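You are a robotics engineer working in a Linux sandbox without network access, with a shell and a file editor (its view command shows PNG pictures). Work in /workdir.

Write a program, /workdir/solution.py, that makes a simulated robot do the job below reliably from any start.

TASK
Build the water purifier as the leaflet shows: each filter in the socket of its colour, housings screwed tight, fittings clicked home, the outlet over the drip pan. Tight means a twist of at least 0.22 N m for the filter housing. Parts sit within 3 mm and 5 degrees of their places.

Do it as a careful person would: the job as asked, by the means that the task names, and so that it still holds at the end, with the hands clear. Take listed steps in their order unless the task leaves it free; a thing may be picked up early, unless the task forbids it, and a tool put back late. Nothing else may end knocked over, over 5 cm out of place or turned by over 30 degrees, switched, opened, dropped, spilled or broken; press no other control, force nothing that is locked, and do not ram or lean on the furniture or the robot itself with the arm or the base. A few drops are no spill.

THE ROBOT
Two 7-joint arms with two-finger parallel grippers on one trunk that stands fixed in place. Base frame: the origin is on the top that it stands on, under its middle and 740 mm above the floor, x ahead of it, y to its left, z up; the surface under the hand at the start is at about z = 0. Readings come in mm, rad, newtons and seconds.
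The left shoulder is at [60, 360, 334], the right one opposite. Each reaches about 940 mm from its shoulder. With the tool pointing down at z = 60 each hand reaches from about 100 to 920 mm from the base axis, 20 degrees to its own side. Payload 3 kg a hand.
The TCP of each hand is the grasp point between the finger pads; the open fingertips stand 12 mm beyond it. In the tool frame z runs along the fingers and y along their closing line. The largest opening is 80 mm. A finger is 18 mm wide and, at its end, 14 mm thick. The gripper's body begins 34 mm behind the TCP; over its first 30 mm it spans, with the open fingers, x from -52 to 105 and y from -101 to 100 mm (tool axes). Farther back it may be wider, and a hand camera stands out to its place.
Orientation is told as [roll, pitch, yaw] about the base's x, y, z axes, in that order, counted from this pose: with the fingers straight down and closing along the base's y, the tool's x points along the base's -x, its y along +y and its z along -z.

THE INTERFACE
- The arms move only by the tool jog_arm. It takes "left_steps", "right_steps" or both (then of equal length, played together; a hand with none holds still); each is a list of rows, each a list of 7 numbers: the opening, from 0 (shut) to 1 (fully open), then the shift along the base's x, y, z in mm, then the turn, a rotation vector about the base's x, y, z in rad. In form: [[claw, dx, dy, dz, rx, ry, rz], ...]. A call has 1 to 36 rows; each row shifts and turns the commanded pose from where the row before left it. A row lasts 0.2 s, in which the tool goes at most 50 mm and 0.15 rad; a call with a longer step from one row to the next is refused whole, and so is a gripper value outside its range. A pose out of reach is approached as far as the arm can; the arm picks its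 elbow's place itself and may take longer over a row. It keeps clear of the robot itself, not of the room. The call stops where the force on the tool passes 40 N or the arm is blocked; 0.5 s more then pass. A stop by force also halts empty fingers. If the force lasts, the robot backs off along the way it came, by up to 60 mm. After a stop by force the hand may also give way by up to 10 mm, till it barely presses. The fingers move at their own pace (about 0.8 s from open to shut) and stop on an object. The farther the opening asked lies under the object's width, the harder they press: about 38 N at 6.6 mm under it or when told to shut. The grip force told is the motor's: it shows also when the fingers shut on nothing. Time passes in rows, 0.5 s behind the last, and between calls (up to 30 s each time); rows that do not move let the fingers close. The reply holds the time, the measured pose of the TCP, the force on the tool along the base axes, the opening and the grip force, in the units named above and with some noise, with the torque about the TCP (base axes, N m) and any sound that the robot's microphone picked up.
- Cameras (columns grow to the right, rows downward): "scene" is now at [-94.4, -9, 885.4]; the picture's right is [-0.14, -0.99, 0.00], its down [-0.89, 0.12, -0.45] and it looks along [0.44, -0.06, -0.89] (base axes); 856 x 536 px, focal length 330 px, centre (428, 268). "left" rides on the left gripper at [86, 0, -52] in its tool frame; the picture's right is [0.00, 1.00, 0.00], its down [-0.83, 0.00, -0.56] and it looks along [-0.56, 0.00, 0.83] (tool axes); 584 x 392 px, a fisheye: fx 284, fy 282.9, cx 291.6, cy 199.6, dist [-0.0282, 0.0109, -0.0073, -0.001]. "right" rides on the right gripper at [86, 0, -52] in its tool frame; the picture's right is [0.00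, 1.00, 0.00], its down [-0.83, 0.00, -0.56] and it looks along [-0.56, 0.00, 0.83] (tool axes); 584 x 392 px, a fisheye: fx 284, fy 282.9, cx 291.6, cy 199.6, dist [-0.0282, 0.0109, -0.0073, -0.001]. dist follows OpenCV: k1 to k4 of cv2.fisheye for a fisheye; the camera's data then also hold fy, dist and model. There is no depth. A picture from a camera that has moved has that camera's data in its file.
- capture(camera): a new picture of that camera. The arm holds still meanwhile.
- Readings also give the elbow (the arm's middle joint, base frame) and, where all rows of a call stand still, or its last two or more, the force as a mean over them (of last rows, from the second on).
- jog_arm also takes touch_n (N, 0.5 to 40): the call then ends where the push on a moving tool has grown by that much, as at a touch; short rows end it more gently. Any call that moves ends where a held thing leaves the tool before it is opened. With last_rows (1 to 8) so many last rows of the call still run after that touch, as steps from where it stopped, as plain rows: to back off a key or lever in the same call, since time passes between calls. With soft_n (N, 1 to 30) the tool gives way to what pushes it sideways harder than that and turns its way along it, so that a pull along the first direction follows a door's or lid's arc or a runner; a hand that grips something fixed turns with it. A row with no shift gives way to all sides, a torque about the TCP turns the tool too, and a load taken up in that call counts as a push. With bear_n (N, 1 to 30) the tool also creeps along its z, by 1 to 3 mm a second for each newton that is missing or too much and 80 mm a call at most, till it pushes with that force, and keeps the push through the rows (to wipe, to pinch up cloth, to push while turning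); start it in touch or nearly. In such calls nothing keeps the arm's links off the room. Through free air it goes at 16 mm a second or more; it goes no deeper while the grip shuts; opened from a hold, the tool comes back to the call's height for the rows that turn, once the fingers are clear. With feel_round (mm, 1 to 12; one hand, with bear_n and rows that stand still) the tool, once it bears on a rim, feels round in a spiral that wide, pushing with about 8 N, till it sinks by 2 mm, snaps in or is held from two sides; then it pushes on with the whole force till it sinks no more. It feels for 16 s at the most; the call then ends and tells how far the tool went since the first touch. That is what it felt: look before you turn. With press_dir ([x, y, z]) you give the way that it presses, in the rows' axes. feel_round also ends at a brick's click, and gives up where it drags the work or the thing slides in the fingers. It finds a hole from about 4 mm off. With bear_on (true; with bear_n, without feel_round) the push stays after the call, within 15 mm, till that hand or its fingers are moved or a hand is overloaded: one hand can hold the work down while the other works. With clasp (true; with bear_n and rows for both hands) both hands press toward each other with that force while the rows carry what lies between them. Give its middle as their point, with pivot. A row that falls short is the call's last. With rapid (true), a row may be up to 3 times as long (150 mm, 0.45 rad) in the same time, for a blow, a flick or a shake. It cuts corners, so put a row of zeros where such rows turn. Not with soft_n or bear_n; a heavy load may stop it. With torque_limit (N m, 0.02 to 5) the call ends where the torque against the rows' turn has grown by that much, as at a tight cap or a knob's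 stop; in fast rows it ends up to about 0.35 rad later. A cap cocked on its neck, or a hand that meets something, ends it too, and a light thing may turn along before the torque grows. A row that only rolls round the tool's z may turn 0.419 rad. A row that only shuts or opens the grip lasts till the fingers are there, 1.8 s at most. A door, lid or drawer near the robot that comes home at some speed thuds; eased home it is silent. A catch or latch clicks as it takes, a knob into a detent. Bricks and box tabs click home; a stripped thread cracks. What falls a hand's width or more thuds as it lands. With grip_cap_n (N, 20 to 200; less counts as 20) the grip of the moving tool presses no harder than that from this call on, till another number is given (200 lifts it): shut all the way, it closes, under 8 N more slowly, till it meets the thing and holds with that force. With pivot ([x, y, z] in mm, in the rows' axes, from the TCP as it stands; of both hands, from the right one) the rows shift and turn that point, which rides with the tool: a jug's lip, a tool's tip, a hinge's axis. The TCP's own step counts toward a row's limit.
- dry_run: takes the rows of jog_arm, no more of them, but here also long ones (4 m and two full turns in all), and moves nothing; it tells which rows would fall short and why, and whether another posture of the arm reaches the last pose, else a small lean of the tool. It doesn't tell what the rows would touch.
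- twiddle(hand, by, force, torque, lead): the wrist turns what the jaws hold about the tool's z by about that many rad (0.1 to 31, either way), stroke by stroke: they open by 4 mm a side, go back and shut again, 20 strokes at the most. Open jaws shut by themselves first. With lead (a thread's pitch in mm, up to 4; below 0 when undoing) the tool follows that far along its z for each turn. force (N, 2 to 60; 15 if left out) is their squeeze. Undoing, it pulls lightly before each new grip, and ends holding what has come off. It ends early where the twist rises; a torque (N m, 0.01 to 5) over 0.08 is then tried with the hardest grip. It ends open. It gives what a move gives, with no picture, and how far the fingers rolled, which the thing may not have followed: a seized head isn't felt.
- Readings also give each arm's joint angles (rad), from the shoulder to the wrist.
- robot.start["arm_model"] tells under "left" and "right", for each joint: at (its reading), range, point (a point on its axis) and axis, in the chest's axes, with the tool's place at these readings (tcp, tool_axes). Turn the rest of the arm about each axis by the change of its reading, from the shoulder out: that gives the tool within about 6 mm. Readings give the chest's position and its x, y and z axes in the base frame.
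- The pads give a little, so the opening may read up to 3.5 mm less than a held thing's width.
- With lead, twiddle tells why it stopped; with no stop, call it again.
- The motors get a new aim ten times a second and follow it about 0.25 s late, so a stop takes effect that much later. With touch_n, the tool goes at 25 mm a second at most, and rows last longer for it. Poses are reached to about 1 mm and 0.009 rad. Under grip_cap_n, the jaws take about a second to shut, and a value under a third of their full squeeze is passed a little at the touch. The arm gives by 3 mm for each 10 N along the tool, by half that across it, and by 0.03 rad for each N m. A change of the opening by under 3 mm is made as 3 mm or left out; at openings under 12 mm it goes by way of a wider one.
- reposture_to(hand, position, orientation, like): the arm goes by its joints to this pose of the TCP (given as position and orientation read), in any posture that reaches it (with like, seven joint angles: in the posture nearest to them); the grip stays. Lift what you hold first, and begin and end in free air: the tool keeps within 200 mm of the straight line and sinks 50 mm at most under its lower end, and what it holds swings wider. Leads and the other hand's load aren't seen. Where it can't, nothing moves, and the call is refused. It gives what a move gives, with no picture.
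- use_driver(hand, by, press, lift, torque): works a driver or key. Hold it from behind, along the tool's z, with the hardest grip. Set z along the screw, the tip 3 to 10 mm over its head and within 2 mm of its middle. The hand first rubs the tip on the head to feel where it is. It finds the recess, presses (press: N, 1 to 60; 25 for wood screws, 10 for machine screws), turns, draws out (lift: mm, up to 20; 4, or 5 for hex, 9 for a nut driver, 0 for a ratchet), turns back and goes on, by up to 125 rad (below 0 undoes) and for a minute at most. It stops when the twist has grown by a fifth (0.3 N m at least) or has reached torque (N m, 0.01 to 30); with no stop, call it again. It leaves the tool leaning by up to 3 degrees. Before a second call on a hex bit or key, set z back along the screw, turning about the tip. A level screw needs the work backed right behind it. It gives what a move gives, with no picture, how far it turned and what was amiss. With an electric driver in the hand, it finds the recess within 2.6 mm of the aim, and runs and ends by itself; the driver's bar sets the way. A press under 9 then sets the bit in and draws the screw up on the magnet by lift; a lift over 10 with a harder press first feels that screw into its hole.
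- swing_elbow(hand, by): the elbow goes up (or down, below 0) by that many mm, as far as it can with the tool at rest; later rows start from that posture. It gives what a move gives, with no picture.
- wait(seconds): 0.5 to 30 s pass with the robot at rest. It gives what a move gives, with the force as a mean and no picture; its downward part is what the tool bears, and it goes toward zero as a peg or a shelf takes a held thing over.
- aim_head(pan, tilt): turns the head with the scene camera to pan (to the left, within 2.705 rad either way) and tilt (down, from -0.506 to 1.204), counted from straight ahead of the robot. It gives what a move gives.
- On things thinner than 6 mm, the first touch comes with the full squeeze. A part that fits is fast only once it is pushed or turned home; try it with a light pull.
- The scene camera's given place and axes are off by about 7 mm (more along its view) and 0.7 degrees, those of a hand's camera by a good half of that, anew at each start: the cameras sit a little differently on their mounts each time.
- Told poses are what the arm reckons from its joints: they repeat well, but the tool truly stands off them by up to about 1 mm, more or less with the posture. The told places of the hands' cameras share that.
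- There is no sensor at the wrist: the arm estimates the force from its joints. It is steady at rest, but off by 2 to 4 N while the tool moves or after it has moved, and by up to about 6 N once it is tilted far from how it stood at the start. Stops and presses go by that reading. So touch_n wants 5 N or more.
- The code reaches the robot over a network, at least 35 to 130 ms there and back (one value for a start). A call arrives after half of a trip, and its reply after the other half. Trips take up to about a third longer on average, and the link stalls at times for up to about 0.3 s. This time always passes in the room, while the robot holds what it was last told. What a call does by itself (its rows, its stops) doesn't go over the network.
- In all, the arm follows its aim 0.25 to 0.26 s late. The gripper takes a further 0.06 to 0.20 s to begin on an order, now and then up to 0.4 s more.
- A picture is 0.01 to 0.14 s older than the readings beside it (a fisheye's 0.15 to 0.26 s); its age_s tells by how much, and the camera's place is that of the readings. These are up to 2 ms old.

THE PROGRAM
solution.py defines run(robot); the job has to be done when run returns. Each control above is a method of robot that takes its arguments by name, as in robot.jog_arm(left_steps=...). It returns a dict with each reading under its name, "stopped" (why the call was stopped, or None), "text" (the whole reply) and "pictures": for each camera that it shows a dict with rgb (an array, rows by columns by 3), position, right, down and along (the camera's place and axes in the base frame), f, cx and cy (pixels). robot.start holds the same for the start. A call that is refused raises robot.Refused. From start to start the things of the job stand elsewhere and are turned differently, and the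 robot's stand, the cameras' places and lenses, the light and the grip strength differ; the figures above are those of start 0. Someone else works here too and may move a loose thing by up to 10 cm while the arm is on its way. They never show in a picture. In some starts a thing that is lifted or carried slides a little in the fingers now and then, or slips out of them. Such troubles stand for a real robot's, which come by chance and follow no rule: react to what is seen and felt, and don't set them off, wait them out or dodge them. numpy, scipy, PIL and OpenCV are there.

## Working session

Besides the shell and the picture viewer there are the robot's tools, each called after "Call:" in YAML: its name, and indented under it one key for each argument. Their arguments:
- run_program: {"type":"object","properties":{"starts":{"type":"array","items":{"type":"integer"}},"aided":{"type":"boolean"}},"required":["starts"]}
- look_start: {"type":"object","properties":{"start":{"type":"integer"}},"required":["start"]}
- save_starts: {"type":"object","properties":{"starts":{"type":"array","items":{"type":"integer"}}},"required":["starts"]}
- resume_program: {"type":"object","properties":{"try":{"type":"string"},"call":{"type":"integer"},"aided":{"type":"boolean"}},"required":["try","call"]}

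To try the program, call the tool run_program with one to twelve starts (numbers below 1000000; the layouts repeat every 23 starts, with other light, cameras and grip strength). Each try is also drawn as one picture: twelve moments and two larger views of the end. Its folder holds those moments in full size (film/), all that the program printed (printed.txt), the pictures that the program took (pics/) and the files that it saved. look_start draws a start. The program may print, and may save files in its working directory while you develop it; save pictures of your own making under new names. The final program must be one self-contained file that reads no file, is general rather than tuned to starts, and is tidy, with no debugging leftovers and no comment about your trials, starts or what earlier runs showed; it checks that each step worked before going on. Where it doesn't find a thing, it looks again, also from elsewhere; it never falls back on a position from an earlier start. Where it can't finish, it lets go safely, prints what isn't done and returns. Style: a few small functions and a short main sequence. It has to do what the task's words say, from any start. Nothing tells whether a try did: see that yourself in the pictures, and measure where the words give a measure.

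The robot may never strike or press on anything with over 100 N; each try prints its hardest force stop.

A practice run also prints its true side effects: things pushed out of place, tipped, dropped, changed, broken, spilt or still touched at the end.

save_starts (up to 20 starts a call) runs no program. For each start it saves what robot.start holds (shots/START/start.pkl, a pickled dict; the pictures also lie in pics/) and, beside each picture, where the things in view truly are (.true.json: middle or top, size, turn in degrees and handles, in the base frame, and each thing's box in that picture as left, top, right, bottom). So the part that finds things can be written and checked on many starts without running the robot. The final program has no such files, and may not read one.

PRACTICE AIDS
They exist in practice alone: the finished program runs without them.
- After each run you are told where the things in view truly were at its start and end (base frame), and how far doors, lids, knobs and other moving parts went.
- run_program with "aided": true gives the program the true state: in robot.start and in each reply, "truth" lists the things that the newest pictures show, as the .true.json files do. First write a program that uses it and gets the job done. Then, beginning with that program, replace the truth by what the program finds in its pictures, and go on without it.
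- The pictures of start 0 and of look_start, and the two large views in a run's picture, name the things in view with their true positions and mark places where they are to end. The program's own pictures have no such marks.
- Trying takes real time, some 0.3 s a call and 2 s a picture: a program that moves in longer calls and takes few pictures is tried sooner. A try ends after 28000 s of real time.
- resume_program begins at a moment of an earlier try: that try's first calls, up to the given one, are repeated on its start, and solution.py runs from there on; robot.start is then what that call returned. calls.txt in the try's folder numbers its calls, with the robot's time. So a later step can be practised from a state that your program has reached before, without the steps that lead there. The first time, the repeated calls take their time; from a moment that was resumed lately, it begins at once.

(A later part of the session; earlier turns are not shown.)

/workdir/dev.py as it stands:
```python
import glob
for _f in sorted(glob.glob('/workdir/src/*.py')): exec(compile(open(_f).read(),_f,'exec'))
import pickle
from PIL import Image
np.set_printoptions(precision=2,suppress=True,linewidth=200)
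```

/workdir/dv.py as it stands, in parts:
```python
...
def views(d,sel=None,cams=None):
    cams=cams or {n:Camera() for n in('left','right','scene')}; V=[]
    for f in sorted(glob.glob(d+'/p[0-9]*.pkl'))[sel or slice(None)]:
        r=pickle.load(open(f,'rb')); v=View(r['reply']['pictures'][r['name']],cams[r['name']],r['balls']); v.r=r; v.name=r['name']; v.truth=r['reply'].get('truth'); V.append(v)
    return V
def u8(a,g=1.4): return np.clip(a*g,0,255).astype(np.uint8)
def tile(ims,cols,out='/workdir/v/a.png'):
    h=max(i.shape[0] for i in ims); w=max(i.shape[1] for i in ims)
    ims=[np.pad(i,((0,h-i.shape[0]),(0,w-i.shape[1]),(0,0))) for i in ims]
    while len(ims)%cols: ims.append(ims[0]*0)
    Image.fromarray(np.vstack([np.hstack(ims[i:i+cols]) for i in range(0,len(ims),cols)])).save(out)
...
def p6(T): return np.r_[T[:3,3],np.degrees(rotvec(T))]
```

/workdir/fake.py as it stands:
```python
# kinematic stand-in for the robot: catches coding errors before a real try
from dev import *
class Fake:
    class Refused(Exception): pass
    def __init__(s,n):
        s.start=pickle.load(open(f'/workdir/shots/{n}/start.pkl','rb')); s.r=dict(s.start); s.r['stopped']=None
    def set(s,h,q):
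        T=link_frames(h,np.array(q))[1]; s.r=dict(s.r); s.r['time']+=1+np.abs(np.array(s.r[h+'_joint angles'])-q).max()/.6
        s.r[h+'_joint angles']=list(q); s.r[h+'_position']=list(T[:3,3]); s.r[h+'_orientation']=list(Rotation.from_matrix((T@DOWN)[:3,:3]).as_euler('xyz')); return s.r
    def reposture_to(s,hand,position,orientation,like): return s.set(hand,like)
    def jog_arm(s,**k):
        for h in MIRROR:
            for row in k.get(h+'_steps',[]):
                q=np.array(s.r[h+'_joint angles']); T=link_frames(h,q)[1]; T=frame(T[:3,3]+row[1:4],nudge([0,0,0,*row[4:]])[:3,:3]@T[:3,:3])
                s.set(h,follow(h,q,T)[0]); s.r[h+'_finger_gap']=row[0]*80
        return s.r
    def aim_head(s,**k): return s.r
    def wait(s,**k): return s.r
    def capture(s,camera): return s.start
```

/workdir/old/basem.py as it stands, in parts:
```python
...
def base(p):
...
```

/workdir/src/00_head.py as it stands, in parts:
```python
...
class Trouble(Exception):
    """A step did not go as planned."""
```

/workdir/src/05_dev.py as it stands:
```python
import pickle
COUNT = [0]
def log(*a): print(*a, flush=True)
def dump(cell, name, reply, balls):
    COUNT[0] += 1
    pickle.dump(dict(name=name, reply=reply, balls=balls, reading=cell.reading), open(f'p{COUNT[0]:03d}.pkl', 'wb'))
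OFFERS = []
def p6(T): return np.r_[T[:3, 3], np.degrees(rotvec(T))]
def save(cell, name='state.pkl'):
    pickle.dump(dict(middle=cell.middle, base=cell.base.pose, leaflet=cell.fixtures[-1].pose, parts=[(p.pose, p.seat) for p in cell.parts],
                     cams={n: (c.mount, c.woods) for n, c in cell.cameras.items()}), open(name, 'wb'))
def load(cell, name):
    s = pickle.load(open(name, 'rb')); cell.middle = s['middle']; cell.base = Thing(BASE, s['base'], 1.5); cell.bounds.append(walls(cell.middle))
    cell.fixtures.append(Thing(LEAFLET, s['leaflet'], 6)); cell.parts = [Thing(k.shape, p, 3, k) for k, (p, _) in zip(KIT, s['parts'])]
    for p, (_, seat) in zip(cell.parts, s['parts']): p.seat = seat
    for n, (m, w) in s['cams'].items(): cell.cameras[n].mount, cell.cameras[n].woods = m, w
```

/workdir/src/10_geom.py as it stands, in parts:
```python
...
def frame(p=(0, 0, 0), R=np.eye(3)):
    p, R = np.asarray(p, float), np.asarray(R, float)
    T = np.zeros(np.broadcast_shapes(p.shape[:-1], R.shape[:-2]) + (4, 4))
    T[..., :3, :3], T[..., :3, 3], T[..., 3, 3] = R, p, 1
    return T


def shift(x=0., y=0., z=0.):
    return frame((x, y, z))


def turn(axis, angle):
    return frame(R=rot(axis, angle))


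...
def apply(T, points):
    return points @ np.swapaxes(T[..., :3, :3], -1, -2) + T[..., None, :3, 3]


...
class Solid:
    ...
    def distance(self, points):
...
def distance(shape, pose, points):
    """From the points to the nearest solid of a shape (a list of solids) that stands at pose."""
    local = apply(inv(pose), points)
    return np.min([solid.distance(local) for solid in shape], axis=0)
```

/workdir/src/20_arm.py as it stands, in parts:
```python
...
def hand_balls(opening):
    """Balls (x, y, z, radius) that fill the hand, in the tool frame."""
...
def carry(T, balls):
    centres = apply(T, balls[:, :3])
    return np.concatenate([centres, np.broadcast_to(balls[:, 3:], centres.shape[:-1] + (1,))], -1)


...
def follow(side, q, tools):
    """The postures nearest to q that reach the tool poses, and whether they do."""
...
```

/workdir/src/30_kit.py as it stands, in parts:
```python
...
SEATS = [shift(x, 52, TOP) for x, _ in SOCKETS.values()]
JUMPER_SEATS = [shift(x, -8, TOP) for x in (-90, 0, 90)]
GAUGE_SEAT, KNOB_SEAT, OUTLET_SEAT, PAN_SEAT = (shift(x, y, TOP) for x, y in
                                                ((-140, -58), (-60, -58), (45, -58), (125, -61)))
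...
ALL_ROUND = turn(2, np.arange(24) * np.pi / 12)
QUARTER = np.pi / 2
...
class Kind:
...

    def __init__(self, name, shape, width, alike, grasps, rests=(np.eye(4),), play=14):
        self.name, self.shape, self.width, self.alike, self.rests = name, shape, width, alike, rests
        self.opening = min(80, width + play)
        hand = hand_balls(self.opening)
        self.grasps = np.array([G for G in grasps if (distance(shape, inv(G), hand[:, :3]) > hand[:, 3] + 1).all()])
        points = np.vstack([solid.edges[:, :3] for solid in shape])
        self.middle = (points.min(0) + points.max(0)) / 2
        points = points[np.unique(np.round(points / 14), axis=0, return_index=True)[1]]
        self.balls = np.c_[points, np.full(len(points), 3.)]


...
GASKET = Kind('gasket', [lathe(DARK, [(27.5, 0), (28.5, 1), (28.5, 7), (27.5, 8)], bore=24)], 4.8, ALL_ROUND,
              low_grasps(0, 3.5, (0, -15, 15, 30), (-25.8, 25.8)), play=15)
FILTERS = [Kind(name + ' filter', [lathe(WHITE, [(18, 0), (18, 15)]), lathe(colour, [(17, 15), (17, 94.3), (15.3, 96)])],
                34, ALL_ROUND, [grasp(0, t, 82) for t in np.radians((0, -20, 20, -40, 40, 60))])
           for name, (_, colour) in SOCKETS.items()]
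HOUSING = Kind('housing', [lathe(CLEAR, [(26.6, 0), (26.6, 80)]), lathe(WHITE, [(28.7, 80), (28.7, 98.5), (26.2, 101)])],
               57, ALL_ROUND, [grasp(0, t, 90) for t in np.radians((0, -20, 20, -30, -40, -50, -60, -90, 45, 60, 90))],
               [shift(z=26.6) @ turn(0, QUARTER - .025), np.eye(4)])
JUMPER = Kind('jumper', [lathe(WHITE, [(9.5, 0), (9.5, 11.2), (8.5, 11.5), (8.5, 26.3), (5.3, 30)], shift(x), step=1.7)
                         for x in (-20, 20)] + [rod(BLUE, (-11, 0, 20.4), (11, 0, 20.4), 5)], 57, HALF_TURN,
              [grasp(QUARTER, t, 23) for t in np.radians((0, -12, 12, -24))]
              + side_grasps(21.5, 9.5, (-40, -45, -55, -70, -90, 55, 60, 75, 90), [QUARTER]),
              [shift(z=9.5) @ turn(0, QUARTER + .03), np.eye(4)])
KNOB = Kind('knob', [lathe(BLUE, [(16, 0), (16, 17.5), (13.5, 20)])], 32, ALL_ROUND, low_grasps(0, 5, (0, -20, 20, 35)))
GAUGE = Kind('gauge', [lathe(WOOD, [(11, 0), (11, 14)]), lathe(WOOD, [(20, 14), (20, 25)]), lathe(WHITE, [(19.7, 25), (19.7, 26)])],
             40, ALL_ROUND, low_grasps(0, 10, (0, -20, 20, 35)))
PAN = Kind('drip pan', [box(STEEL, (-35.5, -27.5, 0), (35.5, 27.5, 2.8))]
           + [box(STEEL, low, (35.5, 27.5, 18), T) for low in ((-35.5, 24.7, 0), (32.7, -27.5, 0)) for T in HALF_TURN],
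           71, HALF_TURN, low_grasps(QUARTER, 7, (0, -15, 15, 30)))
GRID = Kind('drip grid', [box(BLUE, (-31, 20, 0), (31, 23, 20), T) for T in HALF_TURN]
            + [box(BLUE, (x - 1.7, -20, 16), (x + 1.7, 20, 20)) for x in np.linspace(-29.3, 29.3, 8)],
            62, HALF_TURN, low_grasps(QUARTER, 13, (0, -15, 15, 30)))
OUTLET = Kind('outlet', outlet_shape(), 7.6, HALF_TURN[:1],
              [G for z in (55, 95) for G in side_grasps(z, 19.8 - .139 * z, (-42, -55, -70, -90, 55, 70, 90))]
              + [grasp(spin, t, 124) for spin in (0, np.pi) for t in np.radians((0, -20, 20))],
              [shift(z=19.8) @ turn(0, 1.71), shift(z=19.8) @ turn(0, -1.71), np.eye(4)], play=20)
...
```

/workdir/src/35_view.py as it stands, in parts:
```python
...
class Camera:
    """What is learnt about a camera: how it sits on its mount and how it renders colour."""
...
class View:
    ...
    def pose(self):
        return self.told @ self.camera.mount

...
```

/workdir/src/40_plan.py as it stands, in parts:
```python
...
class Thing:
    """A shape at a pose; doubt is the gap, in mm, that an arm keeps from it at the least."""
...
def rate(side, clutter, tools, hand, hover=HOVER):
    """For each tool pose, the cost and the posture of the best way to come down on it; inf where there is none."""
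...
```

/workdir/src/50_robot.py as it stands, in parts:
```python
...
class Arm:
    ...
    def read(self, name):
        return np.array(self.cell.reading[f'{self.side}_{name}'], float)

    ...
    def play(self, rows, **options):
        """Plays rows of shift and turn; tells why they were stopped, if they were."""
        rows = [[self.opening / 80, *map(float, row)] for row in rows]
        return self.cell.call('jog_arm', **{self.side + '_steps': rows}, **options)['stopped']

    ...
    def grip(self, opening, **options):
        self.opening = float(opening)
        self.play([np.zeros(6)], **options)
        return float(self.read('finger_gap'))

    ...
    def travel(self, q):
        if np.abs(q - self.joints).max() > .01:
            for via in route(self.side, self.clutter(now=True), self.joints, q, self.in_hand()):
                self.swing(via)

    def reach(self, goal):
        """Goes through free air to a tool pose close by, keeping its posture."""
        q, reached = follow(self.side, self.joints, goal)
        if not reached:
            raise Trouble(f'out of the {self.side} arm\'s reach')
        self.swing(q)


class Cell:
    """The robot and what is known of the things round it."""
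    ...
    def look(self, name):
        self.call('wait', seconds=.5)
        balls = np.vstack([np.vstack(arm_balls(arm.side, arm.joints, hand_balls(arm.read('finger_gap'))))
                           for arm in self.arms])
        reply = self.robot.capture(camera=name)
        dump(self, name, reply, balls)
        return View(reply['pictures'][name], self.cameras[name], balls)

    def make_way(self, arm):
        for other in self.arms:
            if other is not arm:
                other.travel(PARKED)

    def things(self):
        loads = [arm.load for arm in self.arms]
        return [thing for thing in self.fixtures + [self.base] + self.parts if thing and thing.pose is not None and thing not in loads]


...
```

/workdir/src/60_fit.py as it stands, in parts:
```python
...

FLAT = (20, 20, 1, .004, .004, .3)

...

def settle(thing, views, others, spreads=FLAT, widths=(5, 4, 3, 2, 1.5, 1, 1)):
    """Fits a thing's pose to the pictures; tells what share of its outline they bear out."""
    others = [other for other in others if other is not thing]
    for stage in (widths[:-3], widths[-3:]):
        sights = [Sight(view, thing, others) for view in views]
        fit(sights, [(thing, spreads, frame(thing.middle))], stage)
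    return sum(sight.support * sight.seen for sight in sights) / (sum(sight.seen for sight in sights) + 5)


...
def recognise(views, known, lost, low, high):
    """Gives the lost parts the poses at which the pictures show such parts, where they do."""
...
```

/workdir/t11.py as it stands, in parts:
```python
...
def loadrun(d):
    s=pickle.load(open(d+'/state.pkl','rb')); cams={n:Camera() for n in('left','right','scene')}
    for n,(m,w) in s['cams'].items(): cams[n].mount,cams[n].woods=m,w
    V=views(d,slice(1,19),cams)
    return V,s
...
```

View /workdir/v/a.png

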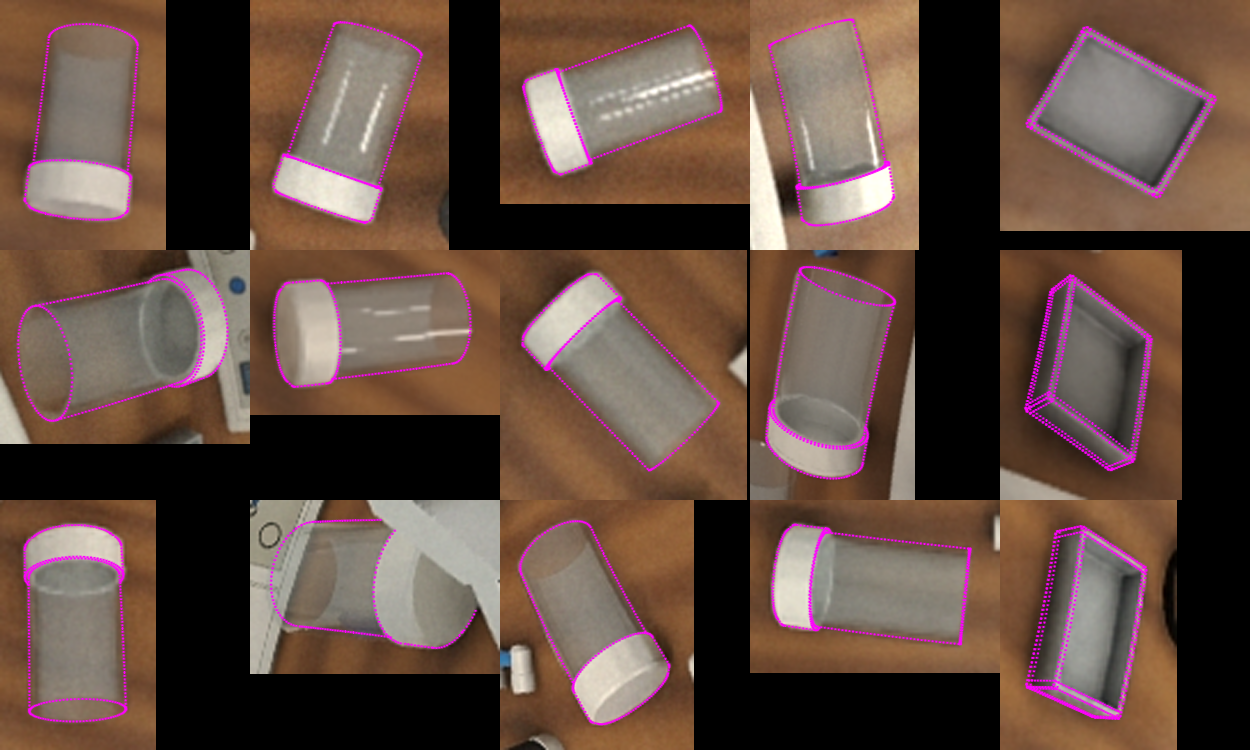

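```bash
cd /workdir && tail -4 runs/013_start0/calls.txt | cut -c1-200; cat runs/013_start0/printed.txt | tail -5 | cut -c1-300; python - <<'EOF'
p='src/60_fit.py'; s=open(p).read()
s=s.replace("FLAT = (20, 20, 1, .004, .004, .3)","FLAT = (20, 20, .15, .001, .001, .3)")
s=s.replace('''def settle(thing, views, others, spreads=FLAT, widths=(5, 4, 3, 2, 1.5, 1, 1)):
    """Fits a thing's pose to the pictures; tells what share of its outline they bear out."""''','''def settle(thing, views, others, spreads=FLAT, widths=(5, 4, 3, 2, 1.5, 1, 1), about=None):
    """Fits a thing's pose to the pictures; tells what share of its outline they bear out."""''')
s=s.replace("[(thing, spreads, frame(thing.middle))], stage)","[(thing, spreads, frame(thing.middle) if about is None else about)], stage)")
open(p,'w').write(s)
p='src/30_kit.py'; s=open(p).read()
s=s.replace('''        self.name, self.shape, self.width, self.alike, self.rests = name, shape, width, alike, rests
''','''        self.name, self.shape, self.width, self.alike, self.rests = name, shape, width, alike, rests
        self.leans = turn(0, leans)
''').replace("rests=(np.eye(4),), play=14):","rests=(np.eye(4),), play=14, leans=(0,)):")
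s=s.replace("[shift(z=9.5) @ turn(0, QUARTER + .03), np.eye(4)])","[shift(z=9.5) @ turn(0, QUARTER + .03), np.eye(4)], leans=(0, -.22, .22))")
open(p,'w').write(s)
EOF
cat > src/80_choose.py <<'EOF'


# ---------------------------------------------------------------- choosing grasps

DETOUR = 9


class Holds:
    """For each arm and grasp, the cheapest of several poses at which to hold a part, with its cost and posture."""

    def __init__(self, cell, part, poses, hover=HOVER):
        kind, self.hover = part.kind, hover
        tools = (poses[:, None] @ kind.grasps).reshape(-1, 4, 4)
        rated = [rate(arm.side, arm.clutter(part), tools, hand_balls(kind.opening), hover) for arm in cell.arms]
        costs = np.reshape([costs for costs, _ in rated], (2, len(poses), -1))
        q = np.reshape([q for _, q in rated], (2, len(poses), -1, 7))
        self.costs, self.poses = costs.min(1), poses[costs.argmin(1)]
        self.q = np.take_along_axis(q, costs.argmin(1)[:, None, :, None], 1)[:, 0]


def free_spots(cell, part, count=4):
    """Places on the table with much room round them."""
    spots = np.array([*itertools.product(range(200, 521, 20), range(-440, 441, 20), [15.])])
    room = np.min([distance(thing.shape, thing.pose, spots) for thing in cell.things() if thing is not part], 0)
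    merit = np.where(room > 60, np.minimum(room, 150) - norm(spots[:, :2] - (380, 0), axis=1) / 8, -np.inf)
    found = []
    while len(found) < count and np.isfinite(merit.max()):
        found.append(spots[merit.argmax()] * (1, 1, 0))
        merit[norm(spots - found[-1], axis=1) < 170] = -np.inf
    return found


def stopovers(cell, part):
    """Where a part can be set down for a new grasp: the holds for setting it down and for taking it up again."""
    kind, clutter, found = part.kind, cell.arms[0].clutter(part), []
    for spot, rest in itertools.product(free_spots(cell, part), kind.rests if kind is JUMPER else [np.eye(4)]):
        upright = rest[2, 2] > .9
        for yaw in ALL_ROUND[:24 // len(kind.alike) if upright else 24:3]:
            poses = frame(spot) @ yaw @ rest @ kind.alike
            if clutter.room(carry(shift(z=12) @ poses[0], kind.balls)).min() > 3:
                up = down = Holds(cell, part, poses)
                if upright and len(kind.leans) > 1:
                    down = Holds(cell, part, (poses[:, None] @ kind.leans).reshape(-1, 4, 4))
                found.append((down, up))
    return found


def choose(cell, parts, seats, hover):
    """The part to take, the arm and grasp for it, and the holds at its start and at its seat or at a stopover."""
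    kind = parts[0].kind
    home = Holds(cell, parts[0], seats, hover)
    onward = home.costs + 3 * (1 + kind.grasps[:, 2, 2])
    starts = [Holds(cell, part, part.pose @ kind.alike) for part in parts]
    k = np.argmin([min((start.costs + onward).min(), start.costs.min() + 2 * DETOUR) for start in starts])
    goals, ways = [home], onward[None]
    if (starts[k].costs + onward).min() > starts[k].costs.min() + onward.min() + DETOUR or np.isinf(starts[k].costs + onward).all():
        stops = stopovers(cell, parts[k])
        goals += [down for down, _ in stops]
        for _ in range(2):
            ways = np.array([onward] + [down.costs + DETOUR + (up.costs + ways.min(0)).min() for down, up in stops])
    total = starts[k].costs + ways
    log('  plan', kind.name, 'direct %.1f best %.1f' % (total[0].min(), total.min()))
    if np.isinf(total.min()):
        raise Trouble(f'no way to bring the {kind.name} to its place')
    goal, *hold = np.unravel_index(total.argmin(), total.shape)
    return parts[k], tuple(hold), starts[k], goals[goal], goal == 0
EOF
cat > t13.py <<'EOF'
from t11 import *
from fake import Fake
SEQ=[(GASKET,s,20.5,60) for s in SEATS]+[(f,s,0,70) for f,s in zip(FILTERS,SEATS)]+[(HOUSING,s@shift(z=8),0,120) for s in SEATS]+[(JUMPER,s,0,60) for s in JUMPER_SEATS]+[(KNOB,KNOB_SEAT,0,60),(GAUGE,GAUGE_SEAT,0,60),(PAN,PAN_SEAT,0,60),(GRID,PAN_SEAT@shift(z=2.8),4.5,60),(OUTLET,OUTLET_SEAT,0,60)]
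for st in map(int,sys.argv[1:]):
    V,s=loadrun(f'runs/013_start{st}'); m=s['middle']
    cell=Cell(Fake(st)); load(cell,f'runs/013_start{st}/state.pkl')
    for p in cell.parts: p.pose=None
    recognise(V,cell.things(),cell.parts,m[:2]-TABLE/2+20,m[:2]+TABLE/2-20); save(cell,f'runs/013_start{st}/state.pkl')
    for kind,seat,drop,hover in SEQ:
        for n in range(3):
            t0=time.time()
            try: part,hold,a,b,home=choose(cell,[p for p in cell.parts if p.kind is kind and p.seat is None],cell.base.pose@seat@shift(z=drop)@kind.alike,hover)
            except Trouble as e: print('!!',e); break
            G=kind.grasps[hold[1]]; print('     arm',hold[0],'tilt %.0f'%np.degrees(np.arctan2(-G[2,0],-G[2,2])),'%.1f %.1f'%(a.costs[hold],b.costs[hold]),'home' if home else p6(b.poses[hold]),'%.1fs'%(time.time()-t0))
            part.pose=b.poses[hold]
            if home: part.seat=seat; part.pose=part.pose@shift(z=-drop); part.doubt=2; break
            if part.pose[2,2]>.9: part.pose=frame(part.pose[:3,3],rot(2,np.arctan2(part.pose[1,0],part.pose[0,0])))
EOF
python t13.py 0 17 2>&1 | paste - - | cut -c1-170
```

```text
64 78.0 s capture
65 79.9 s reposture_to
66 81.0 s wait
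67 81.0 s capture
refused 0 it found no way there; nothing moved [ 0.14 -0.13  0.28  2.11  0.19  1.36  0.62] [ 0.  -0.9  0.   2.1  0.   1.3  0. ]
refused 1 it found no way there; nothing moved [ 0.59 -0.1  -0.    1.75 -0.09  1.41 -0.05] [ 0.  -0.9  0.   2.1  0.   1.3  0. ]
base [ 335.07 -150.35    0.     -0.01   -0.04  -90.02] [array([-2.52,  3.68, -3.89,  0.23, -0.14,  0.51]), array([ 0.32,  2.24,  4.19, -0.17,  0.01, -0.02])]
leaflet [0.82 0.82 0.11 0.86 0.82 0.14]
end 81.0 lost [] weakest 0.60
  plan gasket direct 0.7 best 0.7	     arm 0 tilt -15 0.4 0.2 home 3.3s
  plan gasket direct 0.8 best 0.8	     arm 1 tilt -15 0.5 0.2 home 2.3s
  plan gasket direct 1.3 best 1.3	     arm 1 tilt -30 0.6 0.3 home 1.7s
  plan gasket direct 2.3 best 2.3	     arm 0 tilt -30 1.7 0.2 home 1.3s
  plan sediment filter direct 0.5 best 0.5	     arm 1 tilt -0 0.2 0.2 home 1.2s
  plan carbon filter direct 0.5 best 0.5	     arm 0 tilt -0 0.3 0.3 home 1.0s
  plan membrane filter direct 0.6 best 0.6	     arm 0 tilt -20 0.2 0.2 home 0.8s
  plan mineral filter direct 0.6 best 0.6	     arm 0 tilt -20 0.2 0.2 home 0.8s
  plan housing direct 2.0 best 2.0	     arm 1 tilt 40 0.6 0.7 home 1.4s
  plan housing direct 2.1 best 2.1	     arm 0 tilt 40 0.6 0.7 home 0.9s
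  plan housing direct 3.2 best 3.2	     arm 0 tilt 50 1.3 0.8 home 0.9s
  plan housing direct 10.6 best 10.6	     arm 0 tilt -90 7.1 0.5 home 0.7s
  plan jumper direct 5.3 best 5.3	     arm 0 tilt 55 0.7 3.3 home 0.1s
  plan jumper direct inf best 13.2	     arm 0 tilt -60 2.5 0.7 [520.  240.    0.    9.9   9.9  89.6] 3.4s
  plan jumper direct 1.0 best 1.0	     arm 1 tilt -0 0.3 0.7 home 0.1s
  plan jumper direct inf best inf	!! no way to bring the jumper to its place
  plan knob direct 0.7 best 0.7	     arm 1 tilt -20 0.2 0.3 home 0.4s
  plan gauge direct 8.2 best 8.2	     arm 0 tilt 20 7.3 0.7 home 0.3s
  plan drip pan direct 8.1 best 8.1	     arm 0 tilt -0 1.3 6.8 home 0.1s
  plan drip grid direct 0.9 best 0.9	     arm 1 tilt -15 0.4 0.4 home 0.1s
  plan outlet direct inf best 11.1	     arm 1 tilt -70 1.3 0.3 [520. 300.   0.   0.   0. -45.] 3.2s
  plan outlet direct 0.6 best 0.6	     arm 1 tilt -0 0.3 0.2 home 0.2s
  plan gasket direct 0.7 best 0.7	     arm 0 tilt -15 0.4 0.3 home 2.7s
  plan gasket direct 0.8 best 0.8	     arm 0 tilt -15 0.5 0.3 home 2.2s
  plan gasket direct 1.7 best 1.7	     arm 0 tilt 15 1.0 0.6 home 1.7s
  plan gasket direct 2.0 best 2.0	     arm 1 tilt -30 1.3 0.3 home 1.2s
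  plan sediment filter direct 0.5 best 0.5	     arm 0 tilt -0 0.3 0.3 home 0.9s
  plan carbon filter direct 0.9 best 0.9	     arm 0 tilt -20 0.5 0.2 home 0.8s
  plan membrane filter direct 0.5 best 0.5	     arm 1 tilt -0 0.2 0.3 home 0.9s
  plan mineral filter direct 0.8 best 0.8	     arm 0 tilt -20 0.3 0.4 home 0.9s
  plan housing direct 2.2 best 2.2	     arm 1 tilt 30 0.4 1.4 home 1.1s
  plan housing direct 3.1 best 3.1	     arm 1 tilt 60 0.8 0.8 home 0.9s
  plan housing direct 3.9 best 3.9	     arm 0 tilt -90 0.4 0.5 home 0.8s
  plan housing direct inf best inf	!! no way to bring the housing to its place
  plan jumper direct 6.5 best 6.5	     arm 1 tilt 40 0.7 5.0 home 0.1s
  plan jumper direct inf best 16.4	     arm 0 tilt -75 0.8 1.0 [300.   380.     9.5   86.53  35.84  34.78] 3.6s
  plan jumper direct 5.5 best 5.5	     arm 0 tilt 40 1.1 3.8 home 0.1s
  plan jumper direct inf best 18.0	     arm 1 tilt 70 3.8 0.7 [440.   280.     9.5  -42.48 102.55 -99.52] 3.6s
  plan jumper direct 4.4 best 4.4	     arm 0 tilt 55 0.8 2.4 home 0.1s
  plan knob direct 1.2 best 1.2	     arm 1 tilt -20 0.2 0.9 home 0.4s
  plan gauge direct 3.0 best 3.0	     arm 1 tilt -35 0.5 2.0 home 0.3s
  plan drip pan direct 0.8 best 0.8	     arm 1 tilt -15 0.3 0.4 home 0.1s
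  plan drip grid direct 0.8 best 0.8	     arm 1 tilt -15 0.3 0.4 home 0.1s
  plan outlet direct inf best 11.3	     arm 1 tilt -70 1.3 0.3 [440. 100.   0.   0.   0. -45.] 2.6s
  plan outlet direct 0.7 best 0.7	     arm 1 tilt -20 0.2 0.3 home 0.1s
```

```bash
cd /workdir && cat > src/85_handle.py <<'EOF'


# ---------------------------------------------------------------- handling parts

IN_HAND = (4, .3, 4, .004, .1, .03)


def hover_over(arm, tool, q, height):
    arm.cell.make_way(arm)
    arm.travel(follow(arm.side, q, shift(z=height) @ tool)[0])


def take(arm, part, grasp, q):
    """Looks at a part from above, grips it and lifts it."""
    cell, kind = arm.cell, part.kind
    arm.grip(kind.opening)
    hover_over(arm, part.pose @ grasp, q, HOVER)
    before = part.pose
    support = settle(part, [cell.look(arm.side)], cell.things(), widths=(8, 6, 4, 3, 2, 1.5, 1))
    log('  take', kind.name, arm.side, 'support %.2f' % support, (part.pose - before)[:3, 3], off(cell, part))
    if support < .4:
        raise Trouble(f'the {kind.name} is not where it was')
    arm.reach(shift(z=35) @ part.pose @ grasp)
    if arm.jog(part.pose @ grasp, touch_n=8):
        raise Trouble(f'the hand met something on its way to the {kind.name}')
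    gap = arm.grip(0, grip_cap_n=20 if kind is GASKET else 200)
    log('  gap', gap, arm.read('finger_force'), p6(inv(part.pose @ grasp) @ arm.tool))
    if not kind.width - 4 < gap < kind.width + 2:
        raise Trouble(f'the fingers did not close on the {kind.name}')
    arm.load, arm.held = part, inv(arm.tool) @ part.pose
    arm.jog(shift(z=HOVER) @ arm.tool, step=25)


def watch_load(arm, view):
    """Measures how the load sits in the fingers."""
    part = arm.load
    part.pose = arm.tool @ arm.held
    before = arm.held
    support = settle(part, [view], [], IN_HAND, (10, 7, 5, 3, 2, 1.5, 1), arm.tool)
    arm.held = inv(arm.tool) @ part.pose
    log('  held support %.2f' % support, p6(arm.held @ inv(before)), off(arm.cell, part))


def watch_base(cell, view, near, others):
    """The shift that brings the base's fittings round a point onto those in the picture."""
    close = [solid for solid in BASE[1:] if norm((cell.base.pose @ solid.at)[:3, 3] - near) < 125]
    base = Thing(close, cell.base.pose, 0)
    support = settle(base, [view], others, (1.5, 1.5, .5, .001, .001, .003), (4, 3, 2, 1.5, 1), frame(near))
    log('  base support %.2f' % support, apply(base.pose @ inv(cell.base.pose), near[None])[0] - near)
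    return base.pose @ inv(cell.base.pose)


def let_go(arm):
    part = arm.load
    part.pose = arm.tool @ arm.held
    arm.grip(part.kind.opening)
    arm.load = None
    arm.jog(arm.tool @ shift(z=-35))
    arm.jog(shift(z=40) @ arm.tool)
EOF
cat >> src/05_dev.py <<'EOF'
TRUTH = []
def off(cell, part):
    """estimate minus truth, where the truth is told"""
    T = [t for t in TRUTH if norm(t['centre'] - part.middle) < 30]
    return ('err', part.middle - min(T, key=lambda t: norm(t['centre'] - part.middle))['centre']) if T else ''
_dump = dump
def dump(cell, name, reply, balls):
    _dump(cell, name, reply, balls); TRUTH[:] = reply.get('truth') or []
def say(arm, tag, ref=None):
    r = arm.cell.reading; lines = [l for l in r['text'].split('\n') if ':' not in l[:22] or 'sound' in l or 'heard' in l]
    log('   ', tag, 't%.0f' % r['time'], p6(inv(ref) @ arm.tool @ arm.held) if ref is not None else '', 'F', arm.read('force'), 'M', arm.read('moment'), 'gap', arm.read('finger_gap'), r['stopped'], lines)
def truth_at(cell, seat, reach=25):
    for t in TRUTH:
        c = apply(inv(cell.base.pose @ seat), np.array([t['centre']], float))[0]
        if norm(c[:2]) < reach and 'base' not in t['name']: log('    truth', t['name'], c, 'yaw', t['yaw'], 'tilt', t['tilt'], t['foot_top_z'])
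EOF
cat > solution.py <<'EOF'
import sys; sys.path.insert(0,'/workdir')
from dev import *
def bring(cell,kind,seat,drop,entry,hover):
    for n in range(3):
        part,hold,a,b,home=choose(cell,[p for p in cell.parts if p.kind is kind and p.seat is None],cell.base.pose@seat@shift(z=drop)@kind.alike,hover)
        arm,G=cell.arms[hold[0]],kind.grasps[hold[1]]; part.pose=a.poses[hold]; log('  tilt %.0f'%np.degrees(np.arctan2(G[2,0],-G[2,2])),home)
        take(arm,part,G,a.q[hold]); goal=b.poses[hold]
        hover_over(arm,goal@G,b.q[hold],b.hover)
        arm.reach(shift(z=(entry if home else 0)+12)@goal@inv(arm.held))
        view=cell.look(arm.side); watch_load(arm,view)
        if home: return arm,part,watch_base(cell,view,goal[:3,3],[part]+[p for p in cell.parts if p.seat is not None])@goal
        arm.jog(shift(z=10)@goal@inv(arm.held)); arm.jog(shift(z=-3)@goal@inv(arm.held),step=3,touch_n=6); say(arm,'down',goal); let_go(arm)
        if part.pose[2,2]>.9: part.pose=frame(part.pose[:3,3]*(1,1,0),rot(2,np.arctan2(part.pose[1,0],part.pose[0,0])))
        log('staged',settle(part,[cell.look(arm.side)],cell.things()),off(cell,part))
def fitting(cell,kind,seat,drop=0,entry=9,hover=60,push=(10,20,30)):
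    arm,part,goal=bring(cell,kind,seat,drop,entry,hover)
    arm.jog(shift(z=entry+4)@goal@inv(arm.held)); say(arm,'above',goal)
    arm.jog(shift(z=-3)@goal@inv(arm.held),step=2,touch_n=6); say(arm,'touch',goal)
    for f in push:
        arm.play([np.zeros(6)]*5,bear_n=f,press_dir=[0,0,-1]); say(arm,'bear%d'%f,goal)
    let_go(arm); part.seat=seat; part.pose=goal@shift(z=-drop); part.doubt=2
    cell.look(arm.side); truth_at(cell,seat)
def run(robot):
    cell=Cell(robot); load(cell,'/workdir/runs/013_start0/state.pkl')
    for a in [(KNOB,KNOB_SEAT),(GAUGE,GAUGE_SEAT),(PAN,PAN_SEAT,0,5,60,(10,20)),(GRID,PAN_SEAT@shift(z=2.8),4.5,12,60,(8,)),(JUMPER,JUMPER_SEATS[0]),(OUTLET,OUTLET_SEAT)]:
        try: fitting(cell,*a)
        except Trouble as e: log('!!',e); break
EOF
python - <<'EOF'
import pickle
r=pickle.load(open('/workdir/runs/013_start0/p005.pkl','rb'))['reading']; print(r['text'][:1500])
EOF
```

```text
time: 22.2
left_position: [385.8, 359.7, 698.0]
left_orientation: [-0.005, -0.641, 0.0]
left_force: [0.5, -3.5, 1.5]
left_mean force: [0.62, -3.48, 1.68]
left_moment: [0.51, -0.06, 0.28]
left_finger_gap: 80.0
left_finger_force: 0.1
left_joint angles: [0.002, -0.899, -0.002, 2.098, 0.003, 1.302, 0.0]
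left_elbow: [-136.0, 361.0, 595.0]
right_position: [298.5, -417.4, 337.9]
right_orientation: [0.0, 0.651, 0.002]
right_force: [0.0, 1.2, -3.1]
right_mean force: [0.12, 1.17, -3.16]
right_moment: [0.05, 0.22, 0.12]
right_finger_gap: 80.0
right_finger_force: 0.1
right_joint angles: [-0.094, -0.515, -0.051, 2.538, -0.108, 1.763, -0.119]
right_elbow: [-24.0, -356.0, 649.9]
chest position: [0.1, 0.1, 334.1]
chest axes: [[1.0, 0.0, 0.0], [0.0, 1.0, 0.0], [0.0, 0.0, 1.0]]
head pan, tilt: [0.0, 1.152]
```

Call:
resume_program:
  try: "013_start0"
  call: 66
  aided: true

```text
start 0: the program ran to its end; ended at 151 s after 89 calls; force stops 0; side effects: none; picture: runs/014_start0/film.png
truly, at the start (base frame, mm): purifier base middle [335.0, -150.0, 31.0], turned -90.0 degrees; gasket middle [222.0, 152.0, 4.0], turned 126.0 degrees; sediment filter middle [475.0, -150.0, 48.0], turned -61.0 degrees; gasket middle [162.0, -126.0, 4.0], turned -73.0 degrees; carbon filter middle [407.0, 145.0, 48.0], turned -2.0 degrees; gasket middle [123.0, -27.0, 4.0], turned 76.0 degrees; membrane filter middle [368.0, 82.0, 48.0], turned -120.0 degrees; gasket middle [143.0, -585.0, 4.0], turned 117.0 degrees; mineral filter middle [503.0, -351.0, 48.0], turned 84.0 degrees; drip pan middle [412.0, -464.0, 9.0], turned 74.0 degrees; drip grid middle [491.0, 84.0, 10.0], turned -29.0 degrees; filter housing middle [458.0, 217.0, 29.0], turned -17.0 degrees; filter housing middle [535.0, -479.0, 29.0], turned 6.0 degrees; filter housing middle [589.0, 202.0, 29.0], turned -70.0 degrees; filter housing middle [293.0, -397.0, 29.0], turned -3.0 degrees; pressure gauge middle [176.0, -374.0, 13.0], turned -160.0 degrees
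truly, at the end (base frame, mm): purifier base middle [335.0, -150.0, 31.0], turned -90.0 degrees; gasket middle [222.0, 152.0, 4.0], turned 126.0 degrees; sediment filter middle [475.0, -150.0, 48.0], turned -61.0 degrees; gasket middle [162.0, -126.0, 4.0], turned -73.0 degrees; carbon filter middle [407.0, 145.0, 48.0], turned -2.0 degrees; gasket middle [123.0, -27.0, 4.0], turned 76.0 degrees; membrane filter middle [368.0, 82.0, 48.0], turned -120.0 degrees; gasket middle [143.0, -585.0, 4.0], turned 117.0 degrees; mineral filter middle [503.0, -351.0, 48.0], turned 84.0 degrees; drip pan middle [412.0, -464.0, 9.0], turned 74.0 degrees; drip grid middle [491.0, 84.0, 10.0], turned -29.0 degrees; filter housing middle [458.0, 217.0, 29.0], turned -17.0 degrees; filter housing middle [535.0, -479.0, 29.0], turned 6.0 degrees; filter housing middle [589.0, 202.0, 29.0], turned -70.0 degrees; filter housing middle [293.0, -397.0, 29.0], turned -3.0 degrees; pressure gauge middle [176.0, -374.0, 13.0], turned -160.0 degrees
; nothing moved [-0.07  0.1  -0.4   2.87 -2.83 -0.49  0.04] [-0.16  0.2  -0.33  2.86 -2.79 -0.43 -0.05]
refused 4 it found no way there; nothing moved [-0.07  0.1  -0.4   2.87 -2.83 -0.49  0.04] [-0.12  0.15 -0.36  2.86 -2.81 -0.46 -0.01]
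refused 4 it found no way there; nothing moved [-0.07  0.1  -0.4   2.87 -2.83 -0.49  0.04] [-0.16  0.2  -0.33  2.86 -2.79 -0.43 -0.05]
refused 1 it found no way there; nothing moved [-0.07  0.1  -0.4   2.87 -2.83 -0.49  0.04] [-0.39  0.32 -0.14  2.85 -2.76 -0.35 -0.13]
refused 2 it found no way there; nothing moved [-0.07  0.1  -0.4   2.87 -2.83 -0.49  0.04] [-0.23  0.21 -0.27  2.86 -2.8  -0.42 -0.05]
refused 3 it found no way there; nothing moved [-0.07  0.1  -0.4   2.87 -2.83 -0.49  0.04] [-0.15  0.15 -0.33  2.86 -2.82 -0.45 -0.01]
refused 4 it found no way there; nothing moved [-0.07  0.1  -0.4   2.87 -2.83 -0.49  0.04] [-0.11  0.13 -0.36  2.87 -2.82 -0.47  0.02]
refused 4 it found no way there; nothing moved [-0.07  0.1  -0.4   2.87 -2.83 -0.49  0.04] [-0.15  0.15 -0.33  2.86 -2.82 -0.45 -0.01]
refused 3 it found no way there; nothing moved [-0.07  0.1  -0.4   2.87 -2.83 -0.49  0.04] [-0.23  0.21 -0.27  2.86 -2.8  -0.42 -0.05]
refused 4 it found no way there; nothing moved [-0.07  0.1  -0.4   2.87 -2.83 -0.49  0.04] [-0.15  0.15 -0.33  2.86 -2.82 -0.45 -0.01]
refused 4 it found no way there; nothing moved [-0.07  0.1  -0.4   2.87 -2.83 -0.49  0.04] [-0.23  0.21 -0.27  2.86 -2.8  -0.42 -0.05]
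refused 2 it found no way there; nothing moved [-0.07  0.1  -0.4   2.87 -2.83 -0.49  0.04] [-0.39  0.32 -0.14  2.85 -2.76 -0.35 -0.13]
refused 3 it found no way there; nothing moved [-0.07  0.1  -0.4   2.87 -2.83 -0.49  0.04] [-0.23  0.21 -0.27  2.86 -2.8  -0.42 -0.05]
refused 4 it found no way there; nothing moved [-0.07  0.1  -0.4   2.87 -2.83 -0.49  0.04] [-0.15  0.15 -0.33  2.86 -2.82 -0.45 -0.01]
refused 4 it found no way there; nothing moved [-0.07  0.1  -0.4   2.87 -2.83 -0.49  0.04] [-0.23  0.21 -0.27  2.86 -2.8  -0.42 -0.05]
refused 3 it found no way there; nothing moved [-0.07  0.1  -0.4   2.87 -2.83 -0.49  0.04] [-0.39  0.32 -0.14  2.85 -2.76 -0.35 -0.13]
refused 4 it found no way there; nothing moved [-0.07  0.1  -0.4   2.87 -2.83 -0.49  0.04] [-0.23  0.21 -0.27  2.86 -2.8  -0.42 -0.05]
refused 4 it found no way there; nothing moved [-0.07  0.1  -0.4   2.87 -2.83 -0.49  0.04] [-0.39  0.32 -0.14  2.85 -2.76 -0.35 -0.13]
  gap 0.0 29.4 [-17.48  -9.22 -81.89   0.94   2.41   1.57]
!! the fingers did not close on the gauge
```

```bash
cd /workdir && grep -v '^refused' runs/014_start0/printed.txt | cut -c1-260; grep -c refused runs/014_start0/printed.txt; grep -m3 refused runs/014_start0/printed.txt; tail -25 runs/014_start0/calls.txt | head -5
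```

```text
  plan knob direct 0.6 best 0.6
  tilt 20 True
  take knob left support 0.91 [-0.28 -0.55 -0.01] 
  gap 30.9 37.9 [-0.04 -0.07 -0.19  0.22 -0.23  0.18]
  held support 0.88 [-2.63 -0.22  1.68  0.03 -0.85  0.82] 
  base support 0.27 [ 0.63 -0.38  0.25]
    above t102 [ 0.45 -0.47 13.58 -0.16  0.1  -0.06] F [1.3 0.1 2. ] M [-0.09 -0.21  0.08] gap 30.9 None ["left joints allow a turn about the tool's z of: [4.363, -2.094]"]
    touch t104 [ 1.13 -0.45 -1.71 -0.1  -0.18 -0.08] F [ 3.1 -3.4  3.8] M [-0.31 -0.25  0.09] gap 30.9 None ["left joints allow a turn about the tool's z of: [4.363, -2.443]"]
    bear10 t106 [ 1.14 -0.36 -1.81 -0.1  -0.07 -0.14] F [ 1.7 -0.9  9. ] M [-0.28 -0.23  0.1 ] gap 30.9 None ["left joints allow a turn about the tool's z of: [4.363, -2.443]"]
    bear20 t107 [ 1.58 -0.39 -1.91 -0.1  -0.07 -0.14] F [ 0.3  1.8 19.7] M [-0.2  -0.18  0.09] gap 30.9 None ["left joints allow a turn about the tool's z of: [4.363, -2.443]"]
    bear30 t109 [ 1.39 -0.27 -3.01 -0.05 -0.01 -0.1 ] F [-1.7  5.7 28.2] M [-0.07 -0.15  0.06] gap 30.9 None ["left joints allow a turn about the tool's z of: [4.363, -2.443]", 'heard: snap']
  plan gauge direct 8.1 best 8.1
  tilt -20 True
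  take gauge right support 0.89 [-1.93 -0.78  0.  ] ('err', array([-1.22, -0.04, -0.08]))
  gap 0.0 29.4 [-17.48  -9.22 -81.89   0.94   2.41   1.57]
!! the fingers did not close on the gauge
35
refused 0 it found no way there; nothing moved [-0.34 -0.28  0.47  2.85  1.03  1.01  0.62] [ 0.  -0.9  0.   2.1  0.   1.3  0. ]
refused 1 it found no way there; nothing moved [ 0.46 -0.24  0.1   2.08 -0.04  1.18  0.07] [ 0.  -0.9  0.   2.1  0.   1.3  0. ]
refused 2 it found no way there; nothing moved [ 0.22 -0.15 -0.59  2.7  -2.09 -0.08 -0.04] [ 0.29  0.11 -0.78  2.89 -2.8  -0.54 -0.05]
96 124.9 s reposture_to
97 126.8 s reposture_to
98 128.1 s reposture_to
99 129.3 s reposture_to
100 132.3 s jog_arm
```

```bash
cd /workdir && cat > t14.py <<'EOF'
from t11 import *
from fake import Fake
cell=Cell(Fake(0)); load(cell,'runs/013_start0/state.pkl')
g=[p for p in cell.parts if p.kind is GAUGE][0]
H=Holds(cell,g,g.pose@GAUGE.alike); print(H.costs); print(H.q)
for arm in cell.arms:
    tools=(g.pose@GAUGE.alike[:,None]@GAUGE.grasps).reshape(-1,4,4); cl=arm.clutter(g); hand=hand_balls(54)
    print(np.min([cl.room(carry(shift(z=z)@tools,hand)).min(1) for z in(0,18,45,90)],0).reshape(24,-1).T.round(1))
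s=pickle.load(open('runs/013_start0/state.pkl','rb')); cams={n:Camera() for n in('left','right','scene')}
for n,(m,w) in s['cams'].items(): cams[n].mount,cams[n].woods=m,w
V=views('runs/014_start0',None,cams); tile([u8(v.rgb,1.2)[::-1,::-1] for v in V],2)
EOF
python t14.py; ls runs/014_start0/film
```

```text
[[ inf 7.32  inf  inf]
 [ inf  inf  inf  inf]]
[[[ 0.    0.    0.    0.    0.    0.    0.  ]
  [-0.35  0.46 -0.29  2.86 -2.4  -0.26 -0.6 ]
  [ 0.    0.    0.    0.    0.    0.    0.  ]
  [ 0.    0.    0.    0.    0.    0.    0.  ]]

 [[ 0.    0.    0.    0.    0.    0.    0.  ]
  [ 0.    0.    0.    0.    0.    0.    0.  ]
  [ 0.    0.    0.    0.    0.    0.    0.  ]
  [ 0.    0.    0.    0.    0.    0.    0.  ]]]
[[ -9.6  -6.5  -1.5  -3.6  -7.2  -9.7  -9.8  -7.4  -3.8  -0.2   0.1  -0.   -0.    0.1   0.   -3.6  -7.2  -9.7  -9.8  -7.4  -3.8  -1.1  -6.1  -9.4]
 [-10.   -6.8  -7.1  -9.2 -11.2 -10.1  -8.3  -4.3  -0.1   2.6  -2.6  -5.9  -3.8  -1.5  -4.1  -4.3  -3.9  -8.1 -10.  -11.2  -9.4  -7.1  -6.4 -10. ]
 [ -5.   -3.8  -0.7  -0.8  -3.9  -8.1 -10.  -11.2  -9.4  -7.1  -5.9  -6.7  -6.8  -5.9  -7.1  -9.2 -11.2 -10.1  -8.3  -4.3  -0.1  -0.4  -3.6  -5. ]
 [ -4.   -1.5  -1.3  -3.7  -2.9  -6.4  -9.7 -11.7 -12.8 -10.  -10.1 -12.2 -12.3 -10.3 -10.  -12.7 -11.9  -9.7  -6.7  -3.5  -1.2   0.6  -3.1  -4.9]]
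[[ -9.6  -6.5  -1.5  -3.6  -7.2  -9.7  -9.8  -7.4  -3.8  -0.2  -0.   -0.1  -0.1  -0.   -0.1  -3.6  -7.2  -9.7  -9.8  -7.4  -3.8  -1.1  -6.1  -9.4]
 [-10.   -6.8  -7.1  -9.2 -11.2 -10.1  -8.3  -4.3  -0.1   1.2  -2.6  -5.9  -3.8  -1.5  -4.1  -4.3  -3.9  -8.1 -10.  -11.2  -9.4  -7.1  -6.4 -10. ]
 [ -5.   -3.8  -0.7  -0.8  -3.9  -8.1 -10.  -11.2  -9.4  -7.1  -5.9  -6.7  -6.8  -5.9  -7.1  -9.2 -11.2 -10.1  -8.3  -4.3  -0.1  -0.4  -3.6  -5. ]
 [ -4.   -1.5  -1.3  -3.7  -2.9  -6.4  -9.7 -11.7 -12.8 -10.  -10.1 -12.2 -12.3 -10.3 -10.  -12.7 -11.9  -9.7  -6.7  -3.5  -1.2   0.5  -3.1  -4.9]]
00_0s.png
01_13s.png
02_31s.png
03_43s.png
04_55s.png
05_66s.png
06_83s.png
07_95s.png
08_106s.png
09_120s.png
10_141s.png
11_151s.png
```

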